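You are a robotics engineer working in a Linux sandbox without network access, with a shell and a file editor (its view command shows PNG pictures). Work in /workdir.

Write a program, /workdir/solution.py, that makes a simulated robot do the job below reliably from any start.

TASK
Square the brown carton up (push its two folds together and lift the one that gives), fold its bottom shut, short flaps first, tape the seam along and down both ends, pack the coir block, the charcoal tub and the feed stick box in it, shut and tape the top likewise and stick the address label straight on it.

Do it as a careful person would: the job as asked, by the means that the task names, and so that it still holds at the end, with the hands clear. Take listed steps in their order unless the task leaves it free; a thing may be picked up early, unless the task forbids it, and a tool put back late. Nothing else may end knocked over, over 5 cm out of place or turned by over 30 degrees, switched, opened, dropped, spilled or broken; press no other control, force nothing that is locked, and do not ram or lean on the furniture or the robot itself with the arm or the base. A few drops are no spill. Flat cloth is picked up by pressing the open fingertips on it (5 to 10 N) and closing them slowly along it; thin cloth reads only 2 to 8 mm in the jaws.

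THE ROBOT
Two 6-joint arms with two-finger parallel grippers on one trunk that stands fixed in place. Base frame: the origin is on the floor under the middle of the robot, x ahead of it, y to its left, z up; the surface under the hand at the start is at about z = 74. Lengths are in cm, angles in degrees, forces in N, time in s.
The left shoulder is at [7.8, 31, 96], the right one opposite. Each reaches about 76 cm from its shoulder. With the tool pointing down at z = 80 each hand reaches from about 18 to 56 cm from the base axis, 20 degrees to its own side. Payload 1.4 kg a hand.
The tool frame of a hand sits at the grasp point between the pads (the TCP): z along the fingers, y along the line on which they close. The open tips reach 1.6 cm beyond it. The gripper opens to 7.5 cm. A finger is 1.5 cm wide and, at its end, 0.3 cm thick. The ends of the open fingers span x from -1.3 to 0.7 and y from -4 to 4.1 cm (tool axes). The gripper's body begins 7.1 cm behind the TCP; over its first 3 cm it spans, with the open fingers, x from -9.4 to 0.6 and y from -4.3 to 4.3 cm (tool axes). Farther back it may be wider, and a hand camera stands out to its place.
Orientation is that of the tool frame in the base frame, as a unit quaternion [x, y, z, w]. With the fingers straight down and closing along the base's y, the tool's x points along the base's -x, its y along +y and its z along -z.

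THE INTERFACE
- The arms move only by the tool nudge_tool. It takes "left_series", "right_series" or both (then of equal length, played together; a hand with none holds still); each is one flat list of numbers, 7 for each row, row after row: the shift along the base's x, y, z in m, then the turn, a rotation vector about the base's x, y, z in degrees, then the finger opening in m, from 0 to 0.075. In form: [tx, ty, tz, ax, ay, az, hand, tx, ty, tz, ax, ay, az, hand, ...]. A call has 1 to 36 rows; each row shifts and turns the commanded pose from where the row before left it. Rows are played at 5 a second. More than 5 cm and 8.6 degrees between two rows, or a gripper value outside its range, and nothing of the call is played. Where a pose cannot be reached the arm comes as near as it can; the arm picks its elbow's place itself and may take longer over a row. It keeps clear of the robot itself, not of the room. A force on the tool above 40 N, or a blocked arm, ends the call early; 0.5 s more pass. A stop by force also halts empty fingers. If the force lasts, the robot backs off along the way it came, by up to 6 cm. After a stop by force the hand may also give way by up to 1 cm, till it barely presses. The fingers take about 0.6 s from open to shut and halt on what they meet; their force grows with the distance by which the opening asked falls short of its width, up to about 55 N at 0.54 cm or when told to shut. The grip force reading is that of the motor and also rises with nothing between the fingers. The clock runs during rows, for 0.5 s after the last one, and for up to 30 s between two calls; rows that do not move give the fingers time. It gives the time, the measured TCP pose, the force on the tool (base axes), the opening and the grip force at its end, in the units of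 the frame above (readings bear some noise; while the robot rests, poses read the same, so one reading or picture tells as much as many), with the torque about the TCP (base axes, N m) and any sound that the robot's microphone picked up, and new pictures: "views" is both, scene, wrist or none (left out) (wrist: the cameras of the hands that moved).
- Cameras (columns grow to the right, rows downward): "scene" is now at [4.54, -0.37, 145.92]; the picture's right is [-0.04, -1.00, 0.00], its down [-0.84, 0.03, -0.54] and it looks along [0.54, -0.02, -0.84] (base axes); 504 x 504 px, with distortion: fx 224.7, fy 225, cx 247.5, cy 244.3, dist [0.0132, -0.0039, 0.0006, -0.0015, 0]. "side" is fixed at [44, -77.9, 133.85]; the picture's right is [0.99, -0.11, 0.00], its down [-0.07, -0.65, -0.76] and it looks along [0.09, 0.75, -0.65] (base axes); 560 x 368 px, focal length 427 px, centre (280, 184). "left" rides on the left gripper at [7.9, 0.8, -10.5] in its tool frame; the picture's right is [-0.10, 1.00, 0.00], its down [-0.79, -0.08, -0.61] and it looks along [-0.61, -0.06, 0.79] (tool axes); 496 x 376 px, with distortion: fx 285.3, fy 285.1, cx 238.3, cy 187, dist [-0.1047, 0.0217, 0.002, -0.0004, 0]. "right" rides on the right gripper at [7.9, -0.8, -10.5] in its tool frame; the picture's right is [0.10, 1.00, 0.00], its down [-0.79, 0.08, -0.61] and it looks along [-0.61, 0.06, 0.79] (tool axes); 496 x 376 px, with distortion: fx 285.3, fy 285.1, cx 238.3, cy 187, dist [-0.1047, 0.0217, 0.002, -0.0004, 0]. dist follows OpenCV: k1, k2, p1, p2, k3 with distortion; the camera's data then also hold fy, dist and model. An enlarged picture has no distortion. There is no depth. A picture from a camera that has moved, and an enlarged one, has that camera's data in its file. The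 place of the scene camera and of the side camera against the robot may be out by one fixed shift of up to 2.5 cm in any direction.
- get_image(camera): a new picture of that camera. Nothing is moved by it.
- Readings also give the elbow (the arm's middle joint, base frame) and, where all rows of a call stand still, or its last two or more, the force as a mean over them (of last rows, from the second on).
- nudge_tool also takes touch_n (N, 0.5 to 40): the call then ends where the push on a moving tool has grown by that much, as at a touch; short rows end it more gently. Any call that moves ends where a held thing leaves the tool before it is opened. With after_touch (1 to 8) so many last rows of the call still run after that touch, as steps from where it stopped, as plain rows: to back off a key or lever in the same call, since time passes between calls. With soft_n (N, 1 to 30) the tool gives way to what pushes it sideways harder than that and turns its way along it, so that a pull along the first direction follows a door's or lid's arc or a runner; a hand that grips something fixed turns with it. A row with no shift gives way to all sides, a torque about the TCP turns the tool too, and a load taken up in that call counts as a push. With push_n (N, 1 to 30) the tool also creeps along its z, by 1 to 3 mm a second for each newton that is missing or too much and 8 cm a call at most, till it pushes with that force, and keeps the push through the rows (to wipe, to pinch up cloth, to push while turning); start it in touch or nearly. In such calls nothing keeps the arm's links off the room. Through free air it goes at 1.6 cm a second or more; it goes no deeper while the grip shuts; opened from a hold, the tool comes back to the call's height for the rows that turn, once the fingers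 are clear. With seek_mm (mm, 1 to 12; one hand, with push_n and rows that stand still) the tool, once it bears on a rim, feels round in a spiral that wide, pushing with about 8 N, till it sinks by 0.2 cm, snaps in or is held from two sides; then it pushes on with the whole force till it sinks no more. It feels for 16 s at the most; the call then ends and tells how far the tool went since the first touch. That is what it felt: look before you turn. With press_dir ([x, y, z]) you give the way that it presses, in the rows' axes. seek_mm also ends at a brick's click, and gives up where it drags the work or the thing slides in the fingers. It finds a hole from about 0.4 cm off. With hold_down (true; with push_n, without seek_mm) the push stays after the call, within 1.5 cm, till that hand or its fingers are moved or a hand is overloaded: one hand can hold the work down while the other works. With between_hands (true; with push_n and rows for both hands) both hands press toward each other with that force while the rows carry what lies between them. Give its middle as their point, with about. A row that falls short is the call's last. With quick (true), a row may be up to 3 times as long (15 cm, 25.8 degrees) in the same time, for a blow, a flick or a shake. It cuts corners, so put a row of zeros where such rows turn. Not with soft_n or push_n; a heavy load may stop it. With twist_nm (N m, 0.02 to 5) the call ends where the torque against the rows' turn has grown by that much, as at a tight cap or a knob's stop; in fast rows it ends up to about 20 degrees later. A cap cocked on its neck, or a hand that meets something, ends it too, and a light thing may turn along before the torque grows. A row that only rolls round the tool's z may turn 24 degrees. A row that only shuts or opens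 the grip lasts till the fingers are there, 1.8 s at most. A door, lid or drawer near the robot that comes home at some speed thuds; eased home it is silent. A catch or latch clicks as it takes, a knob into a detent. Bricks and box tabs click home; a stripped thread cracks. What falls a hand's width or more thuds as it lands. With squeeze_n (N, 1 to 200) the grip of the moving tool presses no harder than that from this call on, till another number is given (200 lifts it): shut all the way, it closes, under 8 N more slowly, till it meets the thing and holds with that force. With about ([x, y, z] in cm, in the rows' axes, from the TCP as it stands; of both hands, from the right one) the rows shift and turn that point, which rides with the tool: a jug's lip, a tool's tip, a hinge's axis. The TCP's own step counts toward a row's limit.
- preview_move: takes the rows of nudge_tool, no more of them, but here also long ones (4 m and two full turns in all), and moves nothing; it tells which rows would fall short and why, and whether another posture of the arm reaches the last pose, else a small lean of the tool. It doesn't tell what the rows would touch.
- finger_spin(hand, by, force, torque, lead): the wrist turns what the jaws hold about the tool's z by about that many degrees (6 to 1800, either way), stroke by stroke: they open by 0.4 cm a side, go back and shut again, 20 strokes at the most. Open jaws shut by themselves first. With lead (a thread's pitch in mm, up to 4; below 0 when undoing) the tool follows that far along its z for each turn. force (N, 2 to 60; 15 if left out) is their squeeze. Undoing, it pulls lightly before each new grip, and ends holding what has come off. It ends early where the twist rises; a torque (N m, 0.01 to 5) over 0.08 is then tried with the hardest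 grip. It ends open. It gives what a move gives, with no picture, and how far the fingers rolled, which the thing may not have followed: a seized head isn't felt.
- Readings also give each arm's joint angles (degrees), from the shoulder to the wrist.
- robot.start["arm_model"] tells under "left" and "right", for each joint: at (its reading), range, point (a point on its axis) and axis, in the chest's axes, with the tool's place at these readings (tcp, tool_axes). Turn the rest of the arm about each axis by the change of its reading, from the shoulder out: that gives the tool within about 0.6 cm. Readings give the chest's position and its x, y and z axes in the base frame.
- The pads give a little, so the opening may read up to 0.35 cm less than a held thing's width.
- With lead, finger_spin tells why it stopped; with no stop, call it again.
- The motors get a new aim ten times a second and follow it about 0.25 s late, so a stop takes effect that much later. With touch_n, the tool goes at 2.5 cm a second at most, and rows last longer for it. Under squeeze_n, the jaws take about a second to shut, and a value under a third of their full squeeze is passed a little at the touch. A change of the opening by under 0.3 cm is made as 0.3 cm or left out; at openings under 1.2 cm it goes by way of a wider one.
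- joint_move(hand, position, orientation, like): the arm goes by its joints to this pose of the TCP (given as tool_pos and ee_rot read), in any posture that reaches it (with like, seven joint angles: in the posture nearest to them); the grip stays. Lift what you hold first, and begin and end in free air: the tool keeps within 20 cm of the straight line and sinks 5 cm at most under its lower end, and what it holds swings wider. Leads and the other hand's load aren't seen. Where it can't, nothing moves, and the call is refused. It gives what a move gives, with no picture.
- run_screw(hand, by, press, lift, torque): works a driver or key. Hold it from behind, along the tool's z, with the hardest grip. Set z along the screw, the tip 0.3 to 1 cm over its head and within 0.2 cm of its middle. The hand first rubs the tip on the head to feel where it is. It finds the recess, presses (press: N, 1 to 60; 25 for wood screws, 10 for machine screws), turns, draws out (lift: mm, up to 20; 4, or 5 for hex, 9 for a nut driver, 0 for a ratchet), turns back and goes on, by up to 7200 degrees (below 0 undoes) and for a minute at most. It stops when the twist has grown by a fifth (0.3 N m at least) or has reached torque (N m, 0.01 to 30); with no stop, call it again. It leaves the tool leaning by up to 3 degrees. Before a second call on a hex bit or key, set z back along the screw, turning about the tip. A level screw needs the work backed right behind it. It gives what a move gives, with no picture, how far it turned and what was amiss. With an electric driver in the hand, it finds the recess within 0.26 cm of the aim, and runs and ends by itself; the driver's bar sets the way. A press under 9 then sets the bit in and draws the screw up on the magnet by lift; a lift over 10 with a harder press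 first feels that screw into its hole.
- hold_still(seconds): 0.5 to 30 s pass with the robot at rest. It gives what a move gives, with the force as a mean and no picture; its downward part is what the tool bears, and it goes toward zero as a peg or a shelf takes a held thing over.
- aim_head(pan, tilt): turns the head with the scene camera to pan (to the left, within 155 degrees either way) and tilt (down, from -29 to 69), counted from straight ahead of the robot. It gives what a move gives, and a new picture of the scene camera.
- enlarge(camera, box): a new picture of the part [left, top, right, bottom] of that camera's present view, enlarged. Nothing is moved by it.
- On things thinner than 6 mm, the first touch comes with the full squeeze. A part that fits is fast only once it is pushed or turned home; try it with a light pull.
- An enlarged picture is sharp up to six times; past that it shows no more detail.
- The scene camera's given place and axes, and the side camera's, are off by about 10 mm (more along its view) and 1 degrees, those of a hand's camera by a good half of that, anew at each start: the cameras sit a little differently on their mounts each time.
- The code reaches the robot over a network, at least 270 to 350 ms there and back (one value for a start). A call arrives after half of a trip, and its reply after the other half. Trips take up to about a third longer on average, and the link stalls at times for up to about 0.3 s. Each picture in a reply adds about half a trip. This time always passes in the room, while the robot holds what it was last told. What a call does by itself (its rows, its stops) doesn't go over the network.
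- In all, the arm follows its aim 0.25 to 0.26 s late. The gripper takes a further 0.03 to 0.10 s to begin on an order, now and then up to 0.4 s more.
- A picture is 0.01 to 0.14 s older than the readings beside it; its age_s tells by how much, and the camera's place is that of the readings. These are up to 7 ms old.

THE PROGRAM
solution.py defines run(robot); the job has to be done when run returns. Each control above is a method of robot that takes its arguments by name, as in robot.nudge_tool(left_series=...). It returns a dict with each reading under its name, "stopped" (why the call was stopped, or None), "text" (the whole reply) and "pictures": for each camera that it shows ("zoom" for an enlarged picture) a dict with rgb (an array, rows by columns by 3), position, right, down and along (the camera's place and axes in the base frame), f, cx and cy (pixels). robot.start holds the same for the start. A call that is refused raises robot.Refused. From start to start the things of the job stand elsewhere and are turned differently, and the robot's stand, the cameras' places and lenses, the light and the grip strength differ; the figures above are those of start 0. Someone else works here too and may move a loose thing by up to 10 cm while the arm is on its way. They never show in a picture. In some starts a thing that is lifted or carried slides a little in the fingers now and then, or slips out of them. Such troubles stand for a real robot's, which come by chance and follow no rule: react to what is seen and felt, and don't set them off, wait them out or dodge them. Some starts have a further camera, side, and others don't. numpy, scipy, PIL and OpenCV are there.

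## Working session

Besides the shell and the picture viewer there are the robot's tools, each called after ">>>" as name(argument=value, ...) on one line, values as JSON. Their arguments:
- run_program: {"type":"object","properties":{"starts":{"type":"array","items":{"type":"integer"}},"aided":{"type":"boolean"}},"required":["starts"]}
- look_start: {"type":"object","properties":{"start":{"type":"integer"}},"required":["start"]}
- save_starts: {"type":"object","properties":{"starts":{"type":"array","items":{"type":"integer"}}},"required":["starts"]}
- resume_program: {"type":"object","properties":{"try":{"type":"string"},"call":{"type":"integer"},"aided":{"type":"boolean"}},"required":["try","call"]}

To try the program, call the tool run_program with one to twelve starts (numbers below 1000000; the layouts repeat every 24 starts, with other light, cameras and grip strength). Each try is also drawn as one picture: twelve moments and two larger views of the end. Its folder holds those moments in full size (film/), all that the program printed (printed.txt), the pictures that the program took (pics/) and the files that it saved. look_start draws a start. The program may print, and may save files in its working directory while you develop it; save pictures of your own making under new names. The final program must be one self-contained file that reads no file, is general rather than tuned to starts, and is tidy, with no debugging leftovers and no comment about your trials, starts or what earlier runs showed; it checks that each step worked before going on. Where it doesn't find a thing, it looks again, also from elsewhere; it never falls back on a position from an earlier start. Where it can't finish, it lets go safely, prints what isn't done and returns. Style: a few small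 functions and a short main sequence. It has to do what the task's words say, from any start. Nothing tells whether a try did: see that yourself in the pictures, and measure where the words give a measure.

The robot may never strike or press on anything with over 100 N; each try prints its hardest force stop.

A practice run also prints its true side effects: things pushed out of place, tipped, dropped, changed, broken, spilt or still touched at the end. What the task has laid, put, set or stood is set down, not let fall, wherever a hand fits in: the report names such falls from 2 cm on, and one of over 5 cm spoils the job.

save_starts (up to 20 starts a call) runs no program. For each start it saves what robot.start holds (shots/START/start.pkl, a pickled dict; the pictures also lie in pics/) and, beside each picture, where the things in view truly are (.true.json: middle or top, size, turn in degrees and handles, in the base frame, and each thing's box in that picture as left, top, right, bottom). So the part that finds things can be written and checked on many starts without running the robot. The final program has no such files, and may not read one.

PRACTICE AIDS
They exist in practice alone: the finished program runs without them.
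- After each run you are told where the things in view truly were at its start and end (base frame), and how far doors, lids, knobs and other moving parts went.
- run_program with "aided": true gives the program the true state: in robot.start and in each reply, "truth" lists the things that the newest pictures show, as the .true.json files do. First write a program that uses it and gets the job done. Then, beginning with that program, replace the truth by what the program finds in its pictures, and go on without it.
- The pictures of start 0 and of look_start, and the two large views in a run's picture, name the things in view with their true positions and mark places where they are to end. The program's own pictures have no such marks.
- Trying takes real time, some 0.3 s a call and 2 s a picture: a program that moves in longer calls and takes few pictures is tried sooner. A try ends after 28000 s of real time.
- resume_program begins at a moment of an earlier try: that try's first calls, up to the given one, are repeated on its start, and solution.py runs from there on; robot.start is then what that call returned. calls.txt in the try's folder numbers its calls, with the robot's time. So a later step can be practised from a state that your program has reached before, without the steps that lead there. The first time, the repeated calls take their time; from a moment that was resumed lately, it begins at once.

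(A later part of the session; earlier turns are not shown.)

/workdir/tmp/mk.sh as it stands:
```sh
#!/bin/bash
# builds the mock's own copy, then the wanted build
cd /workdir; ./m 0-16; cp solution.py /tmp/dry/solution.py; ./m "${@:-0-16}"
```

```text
truly, at the start (base frame, cm): brown carton middle [38.1, -13.0, 74.2], turned -97.0 degrees; coir block middle [34.0, 3.0, 75.8], turned -2.0 degrees; brown carton inside top [33.7, -12.4, 81.8], turned -97.0 degrees; charcoal tub middle [32.6, 13.3, 76.8], turned -83.0 degrees; feed stick box middle [46.1, 5.8, 75.5], turned -90.0 degrees; address label middle [55.9, 6.2, 81.5], turned -116.0 degrees; brown carton back bottom flap middle [27.4, -26.7, 75.1], turned to 0.0 degrees (shut 90.0, open 0.0); brown carton front bottom flap middle [29.3, -11.9, 74.2], turned to 0.0 degrees (shut 90.0, open 0.0); brown carton left bottom flap middle [30.1, -8.4, 74.8], turned to 0.0 degrees (shut 90.0, open 0.0); brown carton back wall middle [36.2, -27.8, 75.1], turned to 178.0 degrees (shut 90.0, open 0.0); brown carton right bottom flap middle [27.3, -30.3, 74.4], turned to -0.0 degrees (shut 90.0, open 0.0); brown carton left wall middle [38.5, -9.5, 74.8], turned to 2.0 degrees (shut 90.0, open 0.0); brown carton right wall middle [35.8, -31.3, 74.4], turned to 2.0 degrees (shut 90.0, open 0.0); label feeder middle [58.2, 5.0, 77.7], turned -116.0 degrees; brown carton back top flap middle [45.0, -28.9, 75.1], turned to 0.0 degrees (shut 90.0, open 0.0); brown carton front top flap middle [46.9, -14.1, 74.2], turned to 0.0 degrees (shut 90.0, open 0.0)
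truly, at the end (base frame, cm): brown carton middle [47.2, -14.7, 74.2], turned -102.0 degrees; coir block middle [34.0, 3.0, 75.8], turned -2.0 degrees; brown carton inside top [42.9, -13.7, 81.8], turned -102.0 degrees; charcoal tub middle [32.6, 13.3, 76.8], turned -83.0 degrees; feed stick box middle [46.1, 5.8, 75.5], turned -90.0 degrees; address label middle [55.9, 6.2, 81.5], turned -116.0 degrees; green tape gun middle [45.3, -47.1, 76.9], turned 5.0 degrees; brown carton right bottom flap middle [35.2, -30.4, 77.3], turned to -0.3 degrees (shut 90.0, open 0.0); brown carton back bottom flap middle [35.7, -26.1, 80.9], turned to 0.1 degrees (shut 90.0, open 0.0); brown carton right wall middle [43.5, -32.2, 77.4], turned to 25.0 degrees (shut 90.0, open 0.0); brown carton back wall middle [44.4, -28.0, 80.9], turned to 155.0 degrees (shut 90.0, open 0.0); brown carton right top flap middle [51.8, -34.0, 77.3], turned to -0.3 degrees (shut 90.0, open 0.0)
truly, parts that move: brown carton back bottom flap turns from 90 (shut) to 0 (open) degrees: 0 at the start, 0 to 0.1 on the way, 0.1 at the end; brown carton front bottom flap turns from 90 (shut) to 0 (open) degrees: 0 at the start, 0 to 0.1 on the way, 0 at the end; brown carton left bottom flap turns from 90 (shut) to 0 (open) degrees: 0 at the start, 0 to 0.2 on the way, 0.1 at the end; brown carton back wall turns from 90 (shut) to 0 (open) degrees: 178 at the start, 94 to 178 on the way, 155 at the end; brown carton right bottom flap turns from 90 (shut) to 0 (open) degrees: -0 at the start, -0.3 to -0 on the way, -0.3 at the end; brown carton left wall turns from 90 (shut) to 0 (open) degrees: 2 at the start, 2 to 86 on the way, 39.3 at the end; brown carton right wall turns from 90 (shut) to 0 (open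) degrees: 2 at the start, 2 to 86 on the way, 25 at the end; brown carton back top flap turns from 90 (shut) to 0 (open) degrees: 0 at the start, 0 to 0.1 on the way, 0.1 at the end
Trouble: a move was stopped in row 21 (left hand): the force on the tool passed its limit at 43 N (the readings are from after the stop).
Trouble: a move was stopped in row 4 (right hand): the held thing left the tool.
Trouble: a move was stopped in row 23 (left hand): the force on the tool passed its limit at 46 N (the readings are from after the stop).
Trouble: a move was stopped in row 4 (right hand): the held thing left the tool.
Trouble: a move was stopped in row 25 (left hand): the force on the tool passed its limit at 44 N (the readings are from after the stop).
Trouble: a move was stopped in row 4 (right hand): the held thing left the tool.
Trouble: a move was stopped in row 9 (right hand): the held thing left the tool.
Not done: square the carton up; stand it bottom up; fold the bottom's short flaps; fold the bottom's long flaps; tape the bottom; turn the carton upright; pack the coir block; pack the feed stick box; pack the charcoal tub; fold the top's short flaps; fold the top's long flaps; tape the top; put the tape gun back; lay the label on; press the label on.

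start 83: the program ran to its end; ended at 1899 s after 575 calls; force stops 0; side effects: none; picture: runs/089_start83/film.png
truly, at the start (base frame, cm): brown carton middle [37.3, -18.7, 74.2], turned -81.0 degrees; coir block middle [40.1, -0.9, 75.8], turned -3.0 degrees; brown carton inside top [32.9, -19.4, 81.8], turned -81.0 degrees; charcoal tub middle [29.0, 4.2, 76.8], turned -21.0 degrees; feed stick box middle [41.3, 8.9, 75.5], turned -36.0 degrees; address label middle [56.0, 2.8, 81.5], turned -110.0 degrees; brown carton front bottom flap middle [28.5, -20.1, 74.2], turned to 0.0 degrees (shut 90.0, open 0.0); brown carton left bottom flap middle [28.4, -16.6, 74.8], turned to 0.0 degrees (shut 90.0, open 0.0); brown carton left wall middle [36.7, -15.2, 74.8], turned to 2.0 degrees (shut 90.0, open 0.0); brown carton back bottom flap middle [30.9, -34.9, 75.1], turned to 0.0 degrees (shut 90.0, open 0.0); brown carton back wall middle [39.7, -33.5, 75.1], turned to 178.0 degrees (shut 90.0, open 0.0); brown carton left top flap middle [45.1, -13.9, 74.8], turned to 0.0 degrees (shut 90.0, open 0.0); brown carton front top flap middle [46.1, -17.3, 74.2], turned to 0.0 degrees (shut 90.0, open 0.0); brown carton back top flap middle [48.5, -32.1, 75.1], turned to 0.0 degrees (shut 90.0, open 0.0); label feeder middle [58.5, 1.9, 77.7], turned -110.0 degrees; green tape gun middle [45.2, -59.7, 76.9], turned 5.0 degrees
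truly, at the end (base frame, cm): brown carton middle [50.5, -20.3, 79.2], turned -63.0 degrees; coir block middle [48.5, -22.5, 76.5], turned -63.0 degrees; brown carton inside top [43.7, -23.9, 74.8], turned -63.0 degrees; charcoal tub middle [42.6, -23.7, 77.1], turned -38.0 degrees; feed stick box middle [45.2, -30.2, 76.2], turned -63.0 degrees; address label middle [45.7, -22.8, 84.5], turned -153.0 degrees; green tape gun middle [44.9, -60.4, 76.9], turned 5.0 degrees; brown carton back wall middle [37.2, -28.0, 79.2], turned to 92.6 degrees (shut 90.0, open 0.0); brown carton back top flap middle [40.6, -26.2, 84.3], turned to 90.2 degrees (shut 90.0, open 0.0); brown carton right top flap middle [47.1, -30.8, 83.9], turned to 90.0 degrees (shut 90.0, open 0.0); brown carton right wall middle [49.0, -34.1, 79.2], turned to 87.4 degrees (shut 90.0, open 0.0); brown carton back bottom flap middle [40.6, -26.2, 74.2], turned to 90.0 degrees (shut 90.0, open 0.0)
truly, parts that move: brown carton front bottom flap turns from 90 (shut) to 0 (open) degrees: 0 at the start, -1.5 to 90.3 on the way, 90 at the end; brown carton left bottom flap turns from 90 (shut) to 0 (open) degrees: 0 at the start, -0.1 to 146.6 on the way, 89.7 at the end; brown carton left wall turns from 90 (shut) to 0 (open) degrees: 2 at the start, 2 to 135 on the way, 87.4 at the end; brown carton back bottom flap turns from 90 (shut) to 0 (open) degrees: 0 at the start, -18.6 to 90.4 on the way, 90 at the end; brown carton back wall turns from 90 (shut) to 0 (open) degrees: 178 at the start, 45 to 178 on the way, 92.6 at the end; brown carton left top flap turns from 90 (shut) to 0 (open) degrees: 0 at the start, 0 to 146.6 on the way, 90 at the end; brown carton front top flap turns from 90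 (shut) to 0 (open) degrees: 0 at the start, -2.9 to 90.3 on the way, 90.3 at the end; brown carton back top flap turns from 90 (shut) to 0 (open) degrees: 0 at the start, -1.3 to 90.3 on the way, 90.2 at the end
The parcel is packed, taped and labelled.

start 84: the program ran to its end; ended at 1889 s after 585 calls; force stops 0; side effects: none; picture: runs/089_start84/film.png
truly, at the start (base frame, cm): brown carton middle [49.6, -8.8, 74.2], turned -120.0 degrees; coir block middle [37.0, 11.8, 75.8], turned -161.0 degrees; brown carton inside top [45.7, -6.6, 81.8], turned -120.0 degrees; charcoal tub middle [35.7, 21.2, 76.8], turned -146.0 degrees; feed stick box middle [49.6, 18.5, 75.5], turned 111.0 degrees; address label middle [61.0, 14.3, 81.5], turned -111.0 degrees; brown carton back bottom flap middle [34.5, -17.4, 75.1], turned to 0.0 degrees (shut 90.0, open 0.0); brown carton right bottom flap middle [33.1, -20.7, 74.4], turned to -0.0 degrees (shut 90.0, open 0.0); brown carton front bottom flap middle [41.9, -4.4, 74.2], turned to 0.0 degrees (shut 90.0, open 0.0); brown carton back wall middle [42.2, -21.8, 75.1], turned to 178.0 degrees (shut 90.0, open 0.0); brown carton left bottom flap middle [44.0, -1.5, 74.8], turned to 0.0 degrees (shut 90.0, open 0.0); brown carton left wall middle [51.3, -5.7, 74.8], turned to 2.0 degrees (shut 90.0, open 0.0); brown carton back top flap middle [49.9, -26.2, 75.1], turned to 0.0 degrees (shut 90.0, open 0.0); brown carton front top flap middle [57.3, -13.2, 74.2], turned to 0.0 degrees (shut 90.0, open 0.0); brown carton left top flap middle [58.7, -9.9, 74.8], turned to 0.0 degrees (shut 90.0, open 0.0); label feeder middle [63.4, 13.4, 77.7], turned -111.0 degrees
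truly, at the end (base frame, cm): brown carton middle [49.8, -16.4, 79.2], turned -59.0 degrees; coir block middle [47.5, -18.3, 76.5], turned 120.0 degrees; brown carton inside top [43.2, -20.3, 74.8], turned -59.0 degrees; charcoal tub middle [41.5, -20.5, 77.1], turned -65.0 degrees; feed stick box middle [45.0, -27.1, 76.2], turned 121.0 degrees; address label middle [45.5, -19.3, 84.5], turned -149.0 degrees; brown carton back wall middle [37.0, -24.8, 79.2], turned to 92.5 degrees (shut 90.0, open 0.0); green tape gun middle [49.7, -45.2, 76.9], turned 12.0 degrees; brown carton back top flap middle [40.3, -22.9, 84.3], turned to 90.2 degrees (shut 90.0, open 0.0); brown carton right top flap middle [47.1, -27.0, 83.9], turned to 90.0 degrees (shut 90.0, open 0.0); brown carton right wall middle [49.2, -30.2, 79.2], turned to 87.5 degrees (shut 90.0, open 0.0)
truly, parts that move: brown carton back bottom flap turns from 90 (shut) to 0 (open) degrees: 0 at the start, -15.7 to 90.3 on the way, 90 at the end; brown carton right bottom flap turns from 90 (shut) to 0 (open) degrees: -0 at the start, -0.9 to 148.6 on the way, 89.7 at the end; brown carton front bottom flap turns from 90 (shut) to 0 (open) degrees: 0 at the start, -4 to 90.3 on the way, 90 at the end; brown carton back wall turns from 90 (shut) to 0 (open) degrees: 178 at the start, 45 to 178 on the way, 92.5 at the end; brown carton left bottom flap turns from 90 (shut) to 0 (open) degrees: 0 at the start, 0 to 148.2 on the way, 89.7 at the end; brown carton left wall turns from 90 (shut) to 0 (open) degrees: 2 at the start, 2 to 135 on the way, 87.5 at the end; brown carton back top flap turns from 90 (shut) to 0 (open) degrees: 0 at the start, -2.3 to 90.4 on the way, 90.2 at the end; brown carton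 front top flap turns from 90 (shut) to 0 (open) degrees: 0 at the start, 0 to 90.3 on the way, 90.3 at the end
Trouble: found no way to fold a flap.
The parcel is packed, taped and labelled.

start 85: the program ran to its end; ended at 1861 s after 567 calls; force stops 0; side effects: none; picture: runs/089_start85/film.png
truly, at the start (base frame, cm): brown carton middle [29.4, -17.4, 74.2], turned -80.0 degrees; coir block middle [27.7, 9.2, 75.8], turned -64.0 degrees; brown carton inside top [25.0, -18.1, 81.8], turned -80.0 degrees; charcoal tub middle [43.9, 0.4, 76.8], turned 34.0 degrees; feed stick box middle [40.2, 11.3, 75.5], turned 119.0 degrees; address label middle [53.6, 7.9, 81.5], turned -96.0 degrees; brown carton back wall middle [31.9, -32.2, 75.1], turned to 178.0 degrees (shut 90.0, open 0.0); brown carton back bottom flap middle [23.1, -33.6, 75.1], turned to 0.0 degrees (shut 90.0, open 0.0); brown carton back top flap middle [40.7, -30.7, 75.1], turned to 0.0 degrees (shut 90.0, open 0.0); brown carton left wall middle [28.8, -13.9, 74.8], turned to 2.0 degrees (shut 90.0, open 0.0); brown carton front bottom flap middle [20.7, -18.8, 74.2], turned to 0.0 degrees (shut 90.0, open 0.0); brown carton front top flap middle [38.2, -15.9, 74.2], turned to 0.0 degrees (shut 90.0, open 0.0); brown carton left bottom flap middle [20.5, -15.3, 74.8], turned to 0.0 degrees (shut 90.0, open 0.0); brown carton left top flap middle [37.2, -12.5, 74.8], turned to 0.0 degrees (shut 90.0, open 0.0); green tape gun middle [40.4, -52.8, 76.9], turned -2.0 degrees
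truly, at the end (base frame, cm): brown carton middle [49.7, -16.1, 79.2], turned -57.0 degrees; coir block middle [47.6, -18.4, 76.5], turned 120.0 degrees; brown carton inside top [43.2, -20.2, 74.8], turned -57.0 degrees; charcoal tub middle [42.0, -20.8, 77.1], turned -168.0 degrees; feed stick box middle [45.4, -26.7, 76.2], turned 124.0 degrees; address label middle [45.9, -19.1, 84.5], turned -146.0 degrees; green tape gun middle [39.6, -53.3, 76.9], turned -5.0 degrees; brown carton back wall middle [37.1, -24.9, 79.2], turned to 92.4 degrees (shut 90.0, open 0.0); brown carton back top flap middle [40.3, -22.8, 84.3], turned to 90.2 degrees (shut 90.0, open 0.0); brown carton right top flap middle [47.2, -26.8, 83.9], turned to 90.0 degrees (shut 90.0, open 0.0)
truly, parts that move: brown carton back wall turns from 90 (shut) to 0 (open) degrees: 178 at the start, 45 to 178 on the way, 92.4 at the end; brown carton back bottom flap turns from 90 (shut) to 0 (open) degrees: 0 at the start, -18.3 to 90.3 on the way, 90 at the end; brown carton back top flap turns from 90 (shut) to 0 (open) degrees: 0 at the start, -2 to 90.4 on the way, 90.2 at the end; brown carton left wall turns from 90 (shut) to 0 (open) degrees: 2 at the start, 2 to 135 on the way, 87.6 at the end; brown carton front bottom flap turns from 90 (shut) to 0 (open) degrees: 0 at the start, -1.7 to 90.3 on the way, 90 at the end; brown carton front top flap turns from 90 (shut) to 0 (open) degrees: 0 at the start, -0.6 to 90.3 on the way, 90.3 at the end; brown carton left bottom flap turns from 90 (shut) to 0 (open) degrees: 0 at the start, 0 to 147.6 on the way, 89.7 at the end; brown carton left top flap turns from 90 (shut) to 0 (open) degrees: 0 at the start, 0 to 149.7 on the way, 90.7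 at the end
The parcel is packed, taped and labelled.

start 86: the program ran to its end; ended at 2570 s after 793 calls; force stops 0; side effects: none; picture: runs/089_start86/film.png
truly, at the start (base frame, cm): brown carton middle [38.9, -15.9, 74.2], turned -70.0 degrees; coir block middle [31.7, 2.8, 75.8], turned 160.0 degrees; brown carton inside top [34.7, -17.4, 81.8], turned -70.0 degrees; charcoal tub middle [32.5, 16.0, 76.8], turned 10.0 degrees; feed stick box middle [45.1, 11.5, 75.5], turned -94.0 degrees; address label middle [57.8, 9.7, 81.5], turned -88.0 degrees; brown carton front bottom flap middle [30.6, -18.9, 74.2], turned to 0.0 degrees (shut 90.0, open 0.0); brown carton left bottom flap middle [29.7, -15.5, 74.8], turned to 0.0 degrees (shut 90.0, open 0.0); brown carton left wall middle [37.7, -12.6, 74.8], turned to 2.0 degrees (shut 90.0, open 0.0); brown carton back bottom flap middle [35.7, -33.0, 75.1], turned to 0.0 degrees (shut 90.0, open 0.0); brown carton back wall middle [44.0, -30.0, 75.1], turned to 178.0 degrees (shut 90.0, open 0.0); brown carton front top flap middle [47.2, -12.8, 74.2], turned to 0.0 degrees (shut 90.0, open 0.0); brown carton left top flap middle [45.7, -9.7, 74.8], turned to 0.0 degrees (shut 90.0, open 0.0); brown carton right bottom flap middle [37.3, -36.2, 74.4], turned to -0.0 degrees (shut 90.0, open 0.0); brown carton right wall middle [45.3, -33.3, 74.4], turned to 2.0 degrees (shut 90.0, open 0.0); brown carton back top flap middle [52.4, -26.9, 75.1], turned to 0.0 degrees (shut 90.0, open 0.0)
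truly, at the end (base frame, cm): brown carton middle [50.0, -15.9, 79.2], turned -56.0 degrees; coir block middle [47.4, -17.8, 76.5], turned -55.0 degrees; brown carton inside top [43.6, -20.3, 74.8], turned -56.0 degrees; charcoal tub middle [41.7, -20.2, 77.3], turned 80.0 degrees; feed stick box middle [45.4, -26.0, 76.2], turned -54.0 degrees; address label middle [44.6, -18.6, 84.5], turned -146.0 degrees; green tape gun middle [45.4, -52.7, 76.9], turned 8.0 degrees; brown carton back wall middle [37.3, -24.6, 79.2], turned to 90.3 degrees (shut 90.0, open 0.0); brown carton back top flap middle [40.4, -22.5, 84.3], turned to 90.2 degrees (shut 90.0, open 0.0)
truly, parts that move: brown carton front bottom flap turns from 90 (shut) to 0 (open) degrees: 0 at the start, -1.5 to 90.4 on the way, 90 at the end; brown carton left bottom flap turns from 90 (shut) to 0 (open) degrees: 0 at the start, -1.3 to 145.6 on the way, 89.7 at the end; brown carton left wall turns from 90 (shut) to 0 (open) degrees: 2 at the start, 2 to 135 on the way, 89.7 at the end; brown carton back bottom flap turns from 90 (shut) to 0 (open) degrees: 0 at the start, -19.3 to 90.4 on the way, 90 at the end; brown carton back wall turns from 90 (shut) to 0 (open) degrees: 178 at the start, 45 to 178 on the way, 90.3 at the end; brown carton front top flap turns from 90 (shut) to 0 (open) degrees: 0 at the start, -4.4 to 90.4 on the way, 90.3 at the end; brown carton left top flap turns from 90 (shut) to 0 (open) degrees: 0 at the start, 0 to 149.5 on the way, 90.7 at the end; brown carton right bottom flap turns from 90 (shut) to 0 (open) degrees: -0 at the start, -6.4 to 150.3 on the way, 89.7 at the end
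Trouble: the tape has a gap.
Trouble: the coir block was not under the hand.
Trouble: found no way to fold a flap.
Trouble: the tape did not stick on the first wall.
Trouble: a move was stopped in row 8 (right hand): the held thing left the tool.
The parcel is packed, taped and labelled.

start 87: the program ran to its end; ended at 381 s after 142 calls; force stops 0; side effects: none; picture: runs/089_start87/film.png
truly, at the start (base frame, cm): brown carton middle [43.0, -9.5, 74.2], turned -90.0 degrees; coir block middle [34.0, 8.0, 75.8], turned -2.0 degrees; brown carton inside top [38.5, -9.5, 81.8], turned -90.0 degrees; charcoal tub middle [30.6, 17.8, 76.8], turned 121.0 degrees; feed stick box middle [45.0, 12.5, 75.5], turned -94.0 degrees; address label middle [54.5, 12.0, 81.5], turned -90.0 degrees; brown carton front bottom flap middle [34.1, -9.5, 74.2], turned to 0.0 degrees (shut 90.0, open 0.0); brown carton left bottom flap middle [34.5, -6.0, 74.8], turned to 0.0 degrees (shut 90.0, open 0.0); brown carton back bottom flap middle [34.1, -24.5, 75.1], turned to 0.0 degrees (shut 90.0, open 0.0); brown carton left wall middle [43.0, -6.0, 74.8], turned to 2.0 degrees (shut 90.0, open 0.0); brown carton right bottom flap middle [34.5, -28.0, 74.4], turned to -0.0 degrees (shut 90.0, open 0.0); brown carton back wall middle [43.0, -24.5, 75.1], turned to 178.0 degrees (shut 90.0, open 0.0); brown carton right wall middle [43.0, -28.0, 74.4], turned to 2.0 degrees (shut 90.0, open 0.0); brown carton left top flap middle [51.5, -6.0, 74.8], turned to 0.0 degrees (shut 90.0, open 0.0); brown carton front top flap middle [51.9, -9.5, 74.2], turned to 0.0 degrees (shut 90.0, open 0.0); brown carton back top flap middle [51.9, -24.5, 75.1], turned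 to 0.0 degrees (shut 90.0, open 0.0)
truly, at the end (base frame, cm): coir block middle [34.0, 8.0, 75.8], turned -2.0 degrees; brown carton inside top [40.1, -11.2, 81.8], turned -87.0 degrees; charcoal tub middle [30.6, 17.8, 76.8], turned 121.0 degrees; feed stick box middle [45.0, 12.5, 75.5], turned -94.0 degrees; address label middle [54.5, 12.0, 81.5], turned -90.0 degrees; green tape gun middle [44.4, -45.7, 76.9], turned 2.0 degrees; brown carton right bottom flap middle [37.1, -29.9, 74.4], turned to -0.0 degrees (shut 90.0, open 0.0); brown carton back bottom flap middle [36.5, -26.4, 75.1], turned to 0.0 degrees (shut 90.0, open 0.0)
truly, parts that move: brown carton front bottom flap turns from 90 (shut) to 0 (open) degrees: 0 at the start, 0 to 0 on the way, 0 at the end; brown carton left bottom flap turns from 90 (shut) to 0 (open) degrees: 0 at the start, 0 to 0 on the way, 0 at the end; brown carton back bottom flap turns from 90 (shut) to 0 (open) degrees: 0 at the start, 0 to 0 on the way, 0 at the end; brown carton left wall turns from 90 (shut) to 0 (open) degrees: 2 at the start, 2 to 2 on the way, 2 at the end; brown carton right bottom flap turns from 90 (shut) to 0 (open) degrees: -0 at the start, -0 to -0 on the way, -0 at the end; brown carton back wall turns from 90 (shut) to 0 (open) degrees: 178 at the start, 178 to 178 on the way, 178 at the end; brown carton right wall turns from 90 (shut) to 0 (open) degrees: 2 at the start, 2 to 2 on the way, 2 at the end; brown carton left top flap turns from 90 (shut) to 0 (open) degrees: 0 at the start, 0 to 0 on the way, 0 at the end
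Trouble: the right hand felt nothing where it should have.
Trouble: the right hand felt nothing where it should have.
Trouble: the right hand felt nothing where it should have.
Trouble: the right hand felt nothing where it should have.
Trouble: the right hand felt nothing where it should have.
Trouble: the right hand felt nothing where it should have.
Not done: square the carton up; stand it bottom up; fold the bottom's short flaps; fold the bottom's long flaps; tape the bottom; turn the carton upright; pack the coir block; pack the feed stick box; pack the charcoal tub; fold the top's short flaps; fold the top's long flaps; tape the top; put the tape gun back; lay the label on; press the label on.

start 88: the program ran to its end; ended at 1938 s after 588 calls; force stops 0; side effects: none; picture: runs/089_start88/film.png
truly, at the start (base frame, cm): brown carton middle [48.8, -16.0, 74.2], turned -80.0 degrees; coir block middle [46.0, 2.6, 75.8], turned 176.0 degrees; brown carton inside top [44.4, -16.8, 81.8], turned -80.0 degrees; charcoal tub middle [43.9, 12.5, 76.8], turned 49.0 degrees; feed stick box middle [56.4, 12.0, 75.5], turned 99.0 degrees; address label middle [66.7, 5.4, 81.5], turned -97.0 degrees; brown carton left bottom flap middle [39.8, -14.1, 74.8], turned to 0.0 degrees (shut 90.0, open 0.0); brown carton front bottom flap middle [40.1, -17.6, 74.2], turned to 0.0 degrees (shut 90.0, open 0.0); brown carton left wall middle [48.2, -12.5, 74.8], turned to 2.0 degrees (shut 90.0, open 0.0); brown carton back bottom flap middle [42.8, -32.3, 75.1], turned to 0.0 degrees (shut 90.0, open 0.0); brown carton back wall middle [51.5, -30.7, 75.1], turned to 178.0 degrees (shut 90.0, open 0.0); brown carton left top flap middle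 [56.5, -11.0, 74.8], turned to 0.0 degrees (shut 90.0, open 0.0); brown carton front top flap middle [57.6, -14.4, 74.2], turned to 0.0 degrees (shut 90.0, open 0.0); brown carton back top flap middle [60.3, -29.1, 75.1], turned to 0.0 degrees (shut 90.0, open 0.0); green tape gun middle [54.7, -48.6, 76.9], turned 19.0 degrees; label feeder middle [69.3, 5.1, 77.7], turned -97.0 degrees
truly, at the end (base frame, cm): brown carton middle [53.7, -18.0, 79.2], turned -56.0 degrees; coir block middle [51.7, -20.1, 76.5], turned 123.0 degrees; brown carton inside top [47.4, -22.2, 74.8], turned -56.0 degrees; charcoal tub middle [46.1, -22.3, 77.1], turned 36.0 degrees; feed stick box middle [49.7, -28.8, 76.2], turned 123.0 degrees; address label middle [50.2, -20.8, 84.5], turned -145.0 degrees; brown carton back wall middle [41.3, -27.0, 79.2], turned to 92.5 degrees (shut 90.0, open 0.0); brown carton back top flap middle [44.5, -24.9, 84.3], turned to 90.2 degrees (shut 90.0, open 0.0)
truly, parts that move: brown carton left bottom flap turns from 90 (shut) to 0 (open) degrees: 0 at the start, 0 to 149.8 on the way, 89.7 at the end; brown carton front bottom flap turns from 90 (shut) to 0 (open) degrees: 0 at the start, -4.7 to 90.4 on the way, 90 at the end; brown carton left wall turns from 90 (shut) to 0 (open) degrees: 2 at the start, 2 to 135 on the way, 87.5 at the end; brown carton back bottom flap turns from 90 (shut) to 0 (open) degrees: 0 at the start, -17.4 to 90.4 on the way, 90 at the end; brown carton back wall turns from 90 (shut) to 0 (open) degrees: 178 at the start, 45 to 178 on the way, 92.5 at the end; brown carton left top flap turns from 90 (shut) to 0 (open) degrees: 0 at the start, 0 to 149.1 on the way, 90.4 at the end; brown carton front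 top flap turns from 90 (shut) to 0 (open) degrees: 0 at the start, -0.5 to 90.3 on the way, 90.3 at the end; brown carton back top flap turns from 90 (shut) to 0 (open) degrees: 0 at the start, -4.8 to 90.4 on the way, 90.2 at the end
The parcel is packed, taped and labelled.

start 89: the program ran to its end; ended at 2062 s after 642 calls; force stops 0; side effects: none; picture: runs/089_start89/film.png
truly, at the start (base frame, cm): brown carton middle [33.4, -8.2, 74.2], turned -115.0 degrees; coir block middle [24.4, 11.3, 75.8], turned -155.0 degrees; brown carton inside top [29.4, -6.3, 81.8], turned -115.0 degrees; charcoal tub middle [22.7, 22.4, 76.8], turned -88.0 degrees; feed stick box middle [34.4, 12.4, 75.5], turned 88.0 degrees; address label middle [44.6, 15.0, 81.5], turned -68.0 degrees; brown carton left bottom flap middle [27.3, -1.4, 74.8], turned to 0.0 degrees (shut 90.0, open 0.0); brown carton front bottom flap middle [25.4, -4.4, 74.2], turned to 0.0 degrees (shut 90.0, open 0.0); label feeder middle [47.0, 15.9, 77.7], turned -68.0 degrees; brown carton left wall middle [34.9, -5.0, 74.8], turned to 2.0 degrees (shut 90.0, open 0.0); brown carton back bottom flap middle [19.0, -18.0, 75.1], turned to 0.0 degrees (shut 90.0, open 0.0); brown carton back wall middle [27.1, -21.8, 75.1], turned to 178.0 degrees (shut 90.0, open 0.0); brown carton left top flap middle [42.6, -8.6, 74.8], turned to 0.0 degrees (shut 90.0, open 0.0); brown carton front top flap middle [41.5, -12.0, 74.2], turned to 0.0 degrees (shut 90.0, open 0.0); brown carton right wall middle [25.6, -25.0, 74.4], turned to 2.0 degrees (shut 90.0, open 0.0); brown carton back top flap middle [35.1, -25.5, 75.1], turned to 0.0 degrees (shut 90.0, open 0.0)
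truly, at the end (base frame, cm): brown carton middle [50.0, -16.4, 79.2], turned -56.0 degrees; coir block middle [48.3, -18.9, 76.5], turned -55.0 degrees; brown carton inside top [43.7, -20.7, 74.8], turned -56.0 degrees; charcoal tub middle [42.0, -20.5, 77.1], turned -106.0 degrees; feed stick box middle [46.0, -26.7, 76.2], turned 123.0 degrees; address label middle [46.1, -18.9, 84.5], turned -146.0 degrees; green tape gun middle [31.6, -44.7, 76.9], turned 13.0 degrees; label feeder middle [47.0, 15.9, 77.7], turned -68.0 degrees; brown carton back wall middle [37.3, -25.1, 79.2], turned to 90.2 degrees (shut 90.0, open 0.0); brown carton back top flap middle [40.5, -22.9, 84.3], turned to 90.2 degrees (shut 90.0, open 0.0); brown carton right top flap middle [47.8, -26.8, 83.9], turned to 90.0 degrees (shut 90.0, open 0.0); brown carton right wall middle [50.0, -30.0, 79.2], turned to 89.8 degrees (shut 90.0, open 0.0)
truly, parts that move: brown carton left bottom flap turns from 90 (shut) to 0 (open) degrees: 0 at the start, 0 to 148.6 on the way, 89.7 at the end; brown carton front bottom flap turns from 90 (shut) to 0 (open) degrees: 0 at the start, -4.1 to 90.3 on the way, 90 at the end; brown carton left wall turns from 90 (shut) to 0 (open) degrees: 2 at the start, 2 to 135 on the way, 89.8 at the end; brown carton back bottom flap turns from 90 (shut) to 0 (open) degrees: 0 at the start, -16.7 to 90.4 on the way, 90 at the end; brown carton back wall turns from 90 (shut) to 0 (open) degrees: 178 at the start, 45 to 178 on the way, 90.2 at the end; brown carton left top flap turns from 90 (shut) to 0 (open) degrees: 0 at the start, 0 to 149 on the way, 90.3 at the end; brown carton front top flap turns from 90 (shut) to 0 (open) degrees: 0 at the start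, -0.6 to 90.4 on the way, 90.3 at the end; brown carton right wall turns from 90 (shut) to 0 (open) degrees: 2 at the start, 2 to 135 on the way, 89.8 at the end
Trouble: the hand met something on its way to the feed stick box.
Trouble: the hand missed the charcoal tub.
The parcel is packed, taped and labelled.

start 90: the program ran to its end; ended at 1913 s after 575 calls; force stops 0; side effects: none; picture: runs/089_start90/film.png
truly, at the start (base frame, cm): brown carton middle [42.9, -15.6, 74.2], turned -64.0 degrees; coir block middle [34.7, 2.2, 75.8], turned -24.0 degrees; brown carton inside top [38.9, -17.6, 81.8], turned -64.0 degrees; charcoal tub middle [34.2, 13.3, 76.8], turned -113.0 degrees; feed stick box middle [46.4, 10.5, 75.5], turned -108.0 degrees; address label middle [57.1, 8.7, 81.5], turned -76.0 degrees; brown carton left bottom flap middle [33.7, -16.2, 74.8], turned to 0.0 degrees (shut 90.0, open 0.0); brown carton front bottom flap middle [34.9, -19.5, 74.2], turned to 0.0 degrees (shut 90.0, open 0.0); brown carton left wall middle [41.3, -12.5, 74.8], turned to 2.0 degrees (shut 90.0, open 0.0); brown carton back bottom flap middle [41.5, -33.0, 75.1], turned to 0.0 degrees (shut 90.0, open 0.0); brown carton back wall middle [49.5, -29.1, 75.1], turned to 178.0 degrees (shut 90.0, open 0.0); brown carton right bottom flap middle [43.4, -36.0, 74.4], turned to -0.0 degrees (shut 90.0, open 0.0); brown carton right wall middle [51.1, -32.2, 74.4], turned to 2.0 degrees (shut 90.0, open 0.0); brown carton left top flap middle [49.0, -8.7, 74.8], turned to 0.0 degrees (shut 90.0, open 0.0); brown carton front top flap middle [50.9, -11.7, 74.2], turned to 0.0 degrees (shut 90.0, open 0.0); brown carton back top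 flap middle [57.5, -25.1, 75.1], turned to 0.0 degrees (shut 90.0, open 0.0)
truly, at the end (base frame, cm): brown carton middle [50.1, -15.9, 79.2], turned -59.0 degrees; coir block middle [47.7, -18.0, 76.5], turned -60.0 degrees; brown carton inside top [43.5, -19.9, 74.8], turned -59.0 degrees; charcoal tub middle [42.0, -20.0, 77.3], turned -115.0 degrees; feed stick box middle [45.2, -26.0, 76.2], turned 121.0 degrees; address label middle [45.1, -18.8, 84.5], turned -150.0 degrees; green tape gun middle [42.8, -52.6, 76.9], turned 4.0 degrees; brown carton back wall middle [37.3, -24.4, 79.2], turned to 92.6 degrees (shut 90.0, open 0.0); brown carton back top flap middle [40.5, -22.4, 84.3], turned to 90.2 degrees (shut 90.0, open 0.0); brown carton right top flap middle [47.4, -26.5, 83.9], turned to 90.0 degrees (shut 90.0, open 0.0); brown carton right wall middle [49.5, -29.7, 79.2], turned to 87.4 degrees (shut 90.0, open 0.0)
truly, parts that move: brown carton left bottom flap turns from 90 (shut) to 0 (open) degrees: 0 at the start, 0 to 146.6 on the way, 89.7 at the end; brown carton front bottom flap turns from 90 (shut) to 0 (open) degrees: 0 at the start, -1.4 to 90.3 on the way, 90 at the end; brown carton left wall turns from 90 (shut) to 0 (open) degrees: 2 at the start, 2 to 135 on the way, 87.4 at the end; brown carton back bottom flap turns from 90 (shut) to 0 (open) degrees: 0 at the start, -18.2 to 90.3 on the way, 90 at the end; brown carton back wall turns from 90 (shut) to 0 (open) degrees: 178 at the start, 45 to 178 on the way, 92.6 at the end; brown carton right bottom flap turns from 90 (shut) to 0 (open) degrees: -0 at the start, -5 to 149.7 on the way, 89.7 at the end; brown carton right wall turns from 90 (shut) to 0 (open) degrees: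 2 at the start, 2 to 135 on the way, 87.4 at the end; brown carton left top flap turns from 90 (shut) to 0 (open) degrees: 0 at the start, 0 to 149.5 on the way, 90.6 at the end
The parcel is packed, taped and labelled.
```

```bash
cd /workdir && cp solution.py old/final_089.py && tmp/mk.sh 0-2
```

```text
(no output)
```

>>> run_program(starts=[82,87], aided=true)

```text
start 82: the program ran to its end; ended at 366 s after 109 calls; force stops 0; side effects: none; picture: runs/090_start82/film.png
truly, at the start (base frame, cm): brown carton middle [38.1, -13.0, 74.2], turned -97.0 degrees; coir block middle [34.0, 3.0, 75.8], turned -2.0 degrees; brown carton inside top [33.7, -12.4, 81.8], turned -97.0 degrees; charcoal tub middle [32.6, 13.3, 76.8], turned -83.0 degrees; feed stick box middle [46.1, 5.8, 75.5], turned -90.0 degrees; address label middle [55.9, 6.2, 81.5], turned -116.0 degrees; brown carton back bottom flap middle [27.4, -26.7, 75.1], turned to 0.0 degrees (shut 90.0, open 0.0); brown carton front bottom flap middle [29.3, -11.9, 74.2], turned to 0.0 degrees (shut 90.0, open 0.0); brown carton left bottom flap middle [30.1, -8.4, 74.8], turned to 0.0 degrees (shut 90.0, open 0.0); brown carton back wall middle [36.2, -27.8, 75.1], turned to 178.0 degrees (shut 90.0, open 0.0); brown carton right bottom flap middle [27.3, -30.3, 74.4], turned to -0.0 degrees (shut 90.0, open 0.0); brown carton left wall middle [38.5, -9.5, 74.8], turned to 2.0 degrees (shut 90.0, open 0.0); brown carton right wall middle [35.8, -31.3, 74.4], turned to 2.0 degrees (shut 90.0, open 0.0); label feeder middle [58.2, 5.0, 77.7], turned -116.0 degrees; brown carton back top flap middle [45.0, -28.9, 75.1], turned to 0.0 degrees (shut 90.0, open 0.0);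 brown carton front top flap middle [46.9, -14.1, 74.2], turned to 0.0 degrees (shut 90.0, open 0.0)
truly, at the end (base frame, cm): brown carton middle [45.2, -22.2, 74.2], turned -99.0 degrees; coir block middle [34.0, 3.0, 75.8], turned -2.0 degrees; brown carton inside top [40.8, -21.5, 81.8], turned -99.0 degrees; charcoal tub middle [32.6, 13.3, 76.8], turned -83.0 degrees; feed stick box middle [46.1, 5.8, 75.5], turned -90.0 degrees; address label middle [55.9, 6.2, 81.5], turned -116.0 degrees; green tape gun middle [37.6, -63.3, 76.9], turned 35.0 degrees; brown carton right bottom flap middle [34.9, -32.5, 81.8], turned to -0.0 degrees (shut 90.0, open 0.0); brown carton right wall middle [43.3, -33.8, 81.8], turned to 85.2 degrees (shut 90.0, open 0.0); brown carton back bottom flap middle [36.2, -22.0, 89.5], turned to 0.0 degrees (shut 90.0, open 0.0); brown carton right top flap middle [51.7, -35.2, 81.8], turned to -0.0 degrees (shut 90.0, open 0.0); brown carton back wall middle [45.0, -23.4, 89.5], turned to 94.8 degrees (shut 90.0, open 0.0)
truly, parts that move: brown carton back bottom flap turns from 90 (shut) to 0 (open) degrees: 0 at the start, 0 to 0 on the way, 0 at the end; brown carton front bottom flap turns from 90 (shut) to 0 (open) degrees: 0 at the start, 0 to 0 on the way, 0 at the end; brown carton left bottom flap turns from 90 (shut) to 0 (open) degrees: 0 at the start, 0 to 0.1 on the way, 0.1 at the end; brown carton back wall turns from 90 (shut) to 0 (open) degrees: 178 at the start, 45 to 178 on the way, 94.8 at the end; brown carton right bottom flap turns from 90 (shut) to 0 (open) degrees: -0 at the start, -0 to -0 on the way, -0 at the end; brown carton left wall turns from 90 (shut) to 0 (open) degrees: 2 at the start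, 2 to 135 on the way, 85.2 at the end; brown carton right wall turns from 90 (shut) to 0 (open) degrees: 2 at the start, 2 to 135 on the way, 85.2 at the end; brown carton back top flap turns from 90 (shut) to 0 (open) degrees: 0 at the start, 0 to 0 on the way, 0 at the end
step 2 ok troubles 0 real 653

start 87: the program ran to its end; ended at 362 s after 127 calls; force stops 0; side effects: none; picture: runs/090_start87/film.png
truly, at the start (base frame, cm): brown carton middle [43.0, -9.5, 74.2], turned -90.0 degrees; coir block middle [34.0, 8.0, 75.8], turned -2.0 degrees; brown carton inside top [38.5, -9.5, 81.8], turned -90.0 degrees; charcoal tub middle [30.6, 17.8, 76.8], turned 121.0 degrees; feed stick box middle [45.0, 12.5, 75.5], turned -94.0 degrees; address label middle [54.5, 12.0, 81.5], turned -90.0 degrees; brown carton front bottom flap middle [34.1, -9.5, 74.2], turned to 0.0 degrees (shut 90.0, open 0.0); brown carton left bottom flap middle [34.5, -6.0, 74.8], turned to 0.0 degrees (shut 90.0, open 0.0); brown carton back bottom flap middle [34.1, -24.5, 75.1], turned to 0.0 degrees (shut 90.0, open 0.0); brown carton left wall middle [43.0, -6.0, 74.8], turned to 2.0 degrees (shut 90.0, open 0.0); brown carton right bottom flap middle [34.5, -28.0, 74.4], turned to -0.0 degrees (shut 90.0, open 0.0); brown carton back wall middle [43.0, -24.5, 75.1], turned to 178.0 degrees (shut 90.0, open 0.0); brown carton right wall middle [43.0, -28.0, 74.4], turned to 2.0 degrees (shut 90.0, open 0.0); brown carton left top flap middle [51.5, -6.0, 74.8], turned to 0.0 degrees (shut 90.0, open 0.0); brown carton front top flap middle [51.9, -9.5, 74.2], turned to 0.0 degrees (shut 90.0, open 0.0); brown carton back top flap middle [51.9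, -24.5, 75.1], turned to 0.0 degrees (shut 90.0, open 0.0)
truly, at the end (base frame, cm): brown carton middle [44.7, -11.2, 74.2], turned -87.0 degrees; coir block middle [34.0, 8.0, 75.8], turned -2.0 degrees; brown carton inside top [40.3, -11.4, 81.8], turned -87.0 degrees; charcoal tub middle [30.6, 17.8, 76.8], turned 121.0 degrees; feed stick box middle [45.0, 12.5, 75.5], turned -94.0 degrees; address label middle [54.5, 12.0, 81.5], turned -90.0 degrees; brown carton right wall middle [45.8, -29.6, 74.4], turned to 2.0 degrees (shut 90.0, open 0.0); brown carton right bottom flap middle [37.3, -30.1, 74.4], turned to -0.0 degrees (shut 90.0, open 0.0); brown carton back wall middle [45.6, -26.1, 75.1], turned to 178.0 degrees (shut 90.0, open 0.0); brown carton back bottom flap middle [36.7, -26.6, 75.1], turned to 0.0 degrees (shut 90.0, open 0.0); brown carton right top flap middle [54.3, -29.1, 74.4], turned to -0.0 degrees (shut 90.0, open 0.0); brown carton back top flap middle [54.4, -25.6, 75.1], turned to 0.0 degrees (shut 90.0, open 0.0); green tape gun middle [37.7, -63.0, 76.9], turned 34.0 degrees; brown carton front bottom flap middle [35.8, -11.7, 74.2], turned to 0.0 degrees (shut 90.0, open 0.0); brown carton front top flap middle [53.6, -10.6, 74.2], turned to 0.0 degrees (shut 90.0, open 0.0); brown carton left wall middle [44.5, -7.6, 74.8], turned to 2.0 degrees (shut 90.0, open 0.0)
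truly, parts that move: brown carton front bottom flap turns from 90 (shut) to 0 (open) degrees: 0 at the start, 0 to 0 on the way, 0 at the end; brown carton left bottom flap turns from 90 (shut) to 0 (open) degrees: 0 at the start, 0 to 0 on the way, 0 at the end; brown carton back bottom flap turns from 90 (shut) to 0 (open) degrees: 0 at the start, 0 to 0 on the way, 0 at the end; brown carton left wall turns from 90 (shut) to 0 (open) degrees: 2 at the start, 2 to 2 on the way, 2 at the end; brown carton right bottom flap turns from 90 (shut) to 0 (open) degrees: -0 at the start, -0 to -0 on the way, -0 at the end; brown carton back wall turns from 90 (shut) to 0 (open) degrees: 178 at the start, 178 to 178 on the way, 178 at the end; brown carton right wall turns from 90 (shut) to 0 (open) degrees: 2 at the start, 2 to 2 on the way, 2 at the end; brown carton left top flap turns from 90 (shut) to 0 (open) degrees: 0 at the start, 0 to 0 on the way, 0 at the end
step 2 FAILED Failed('gave up') troubles 6 real 612
```

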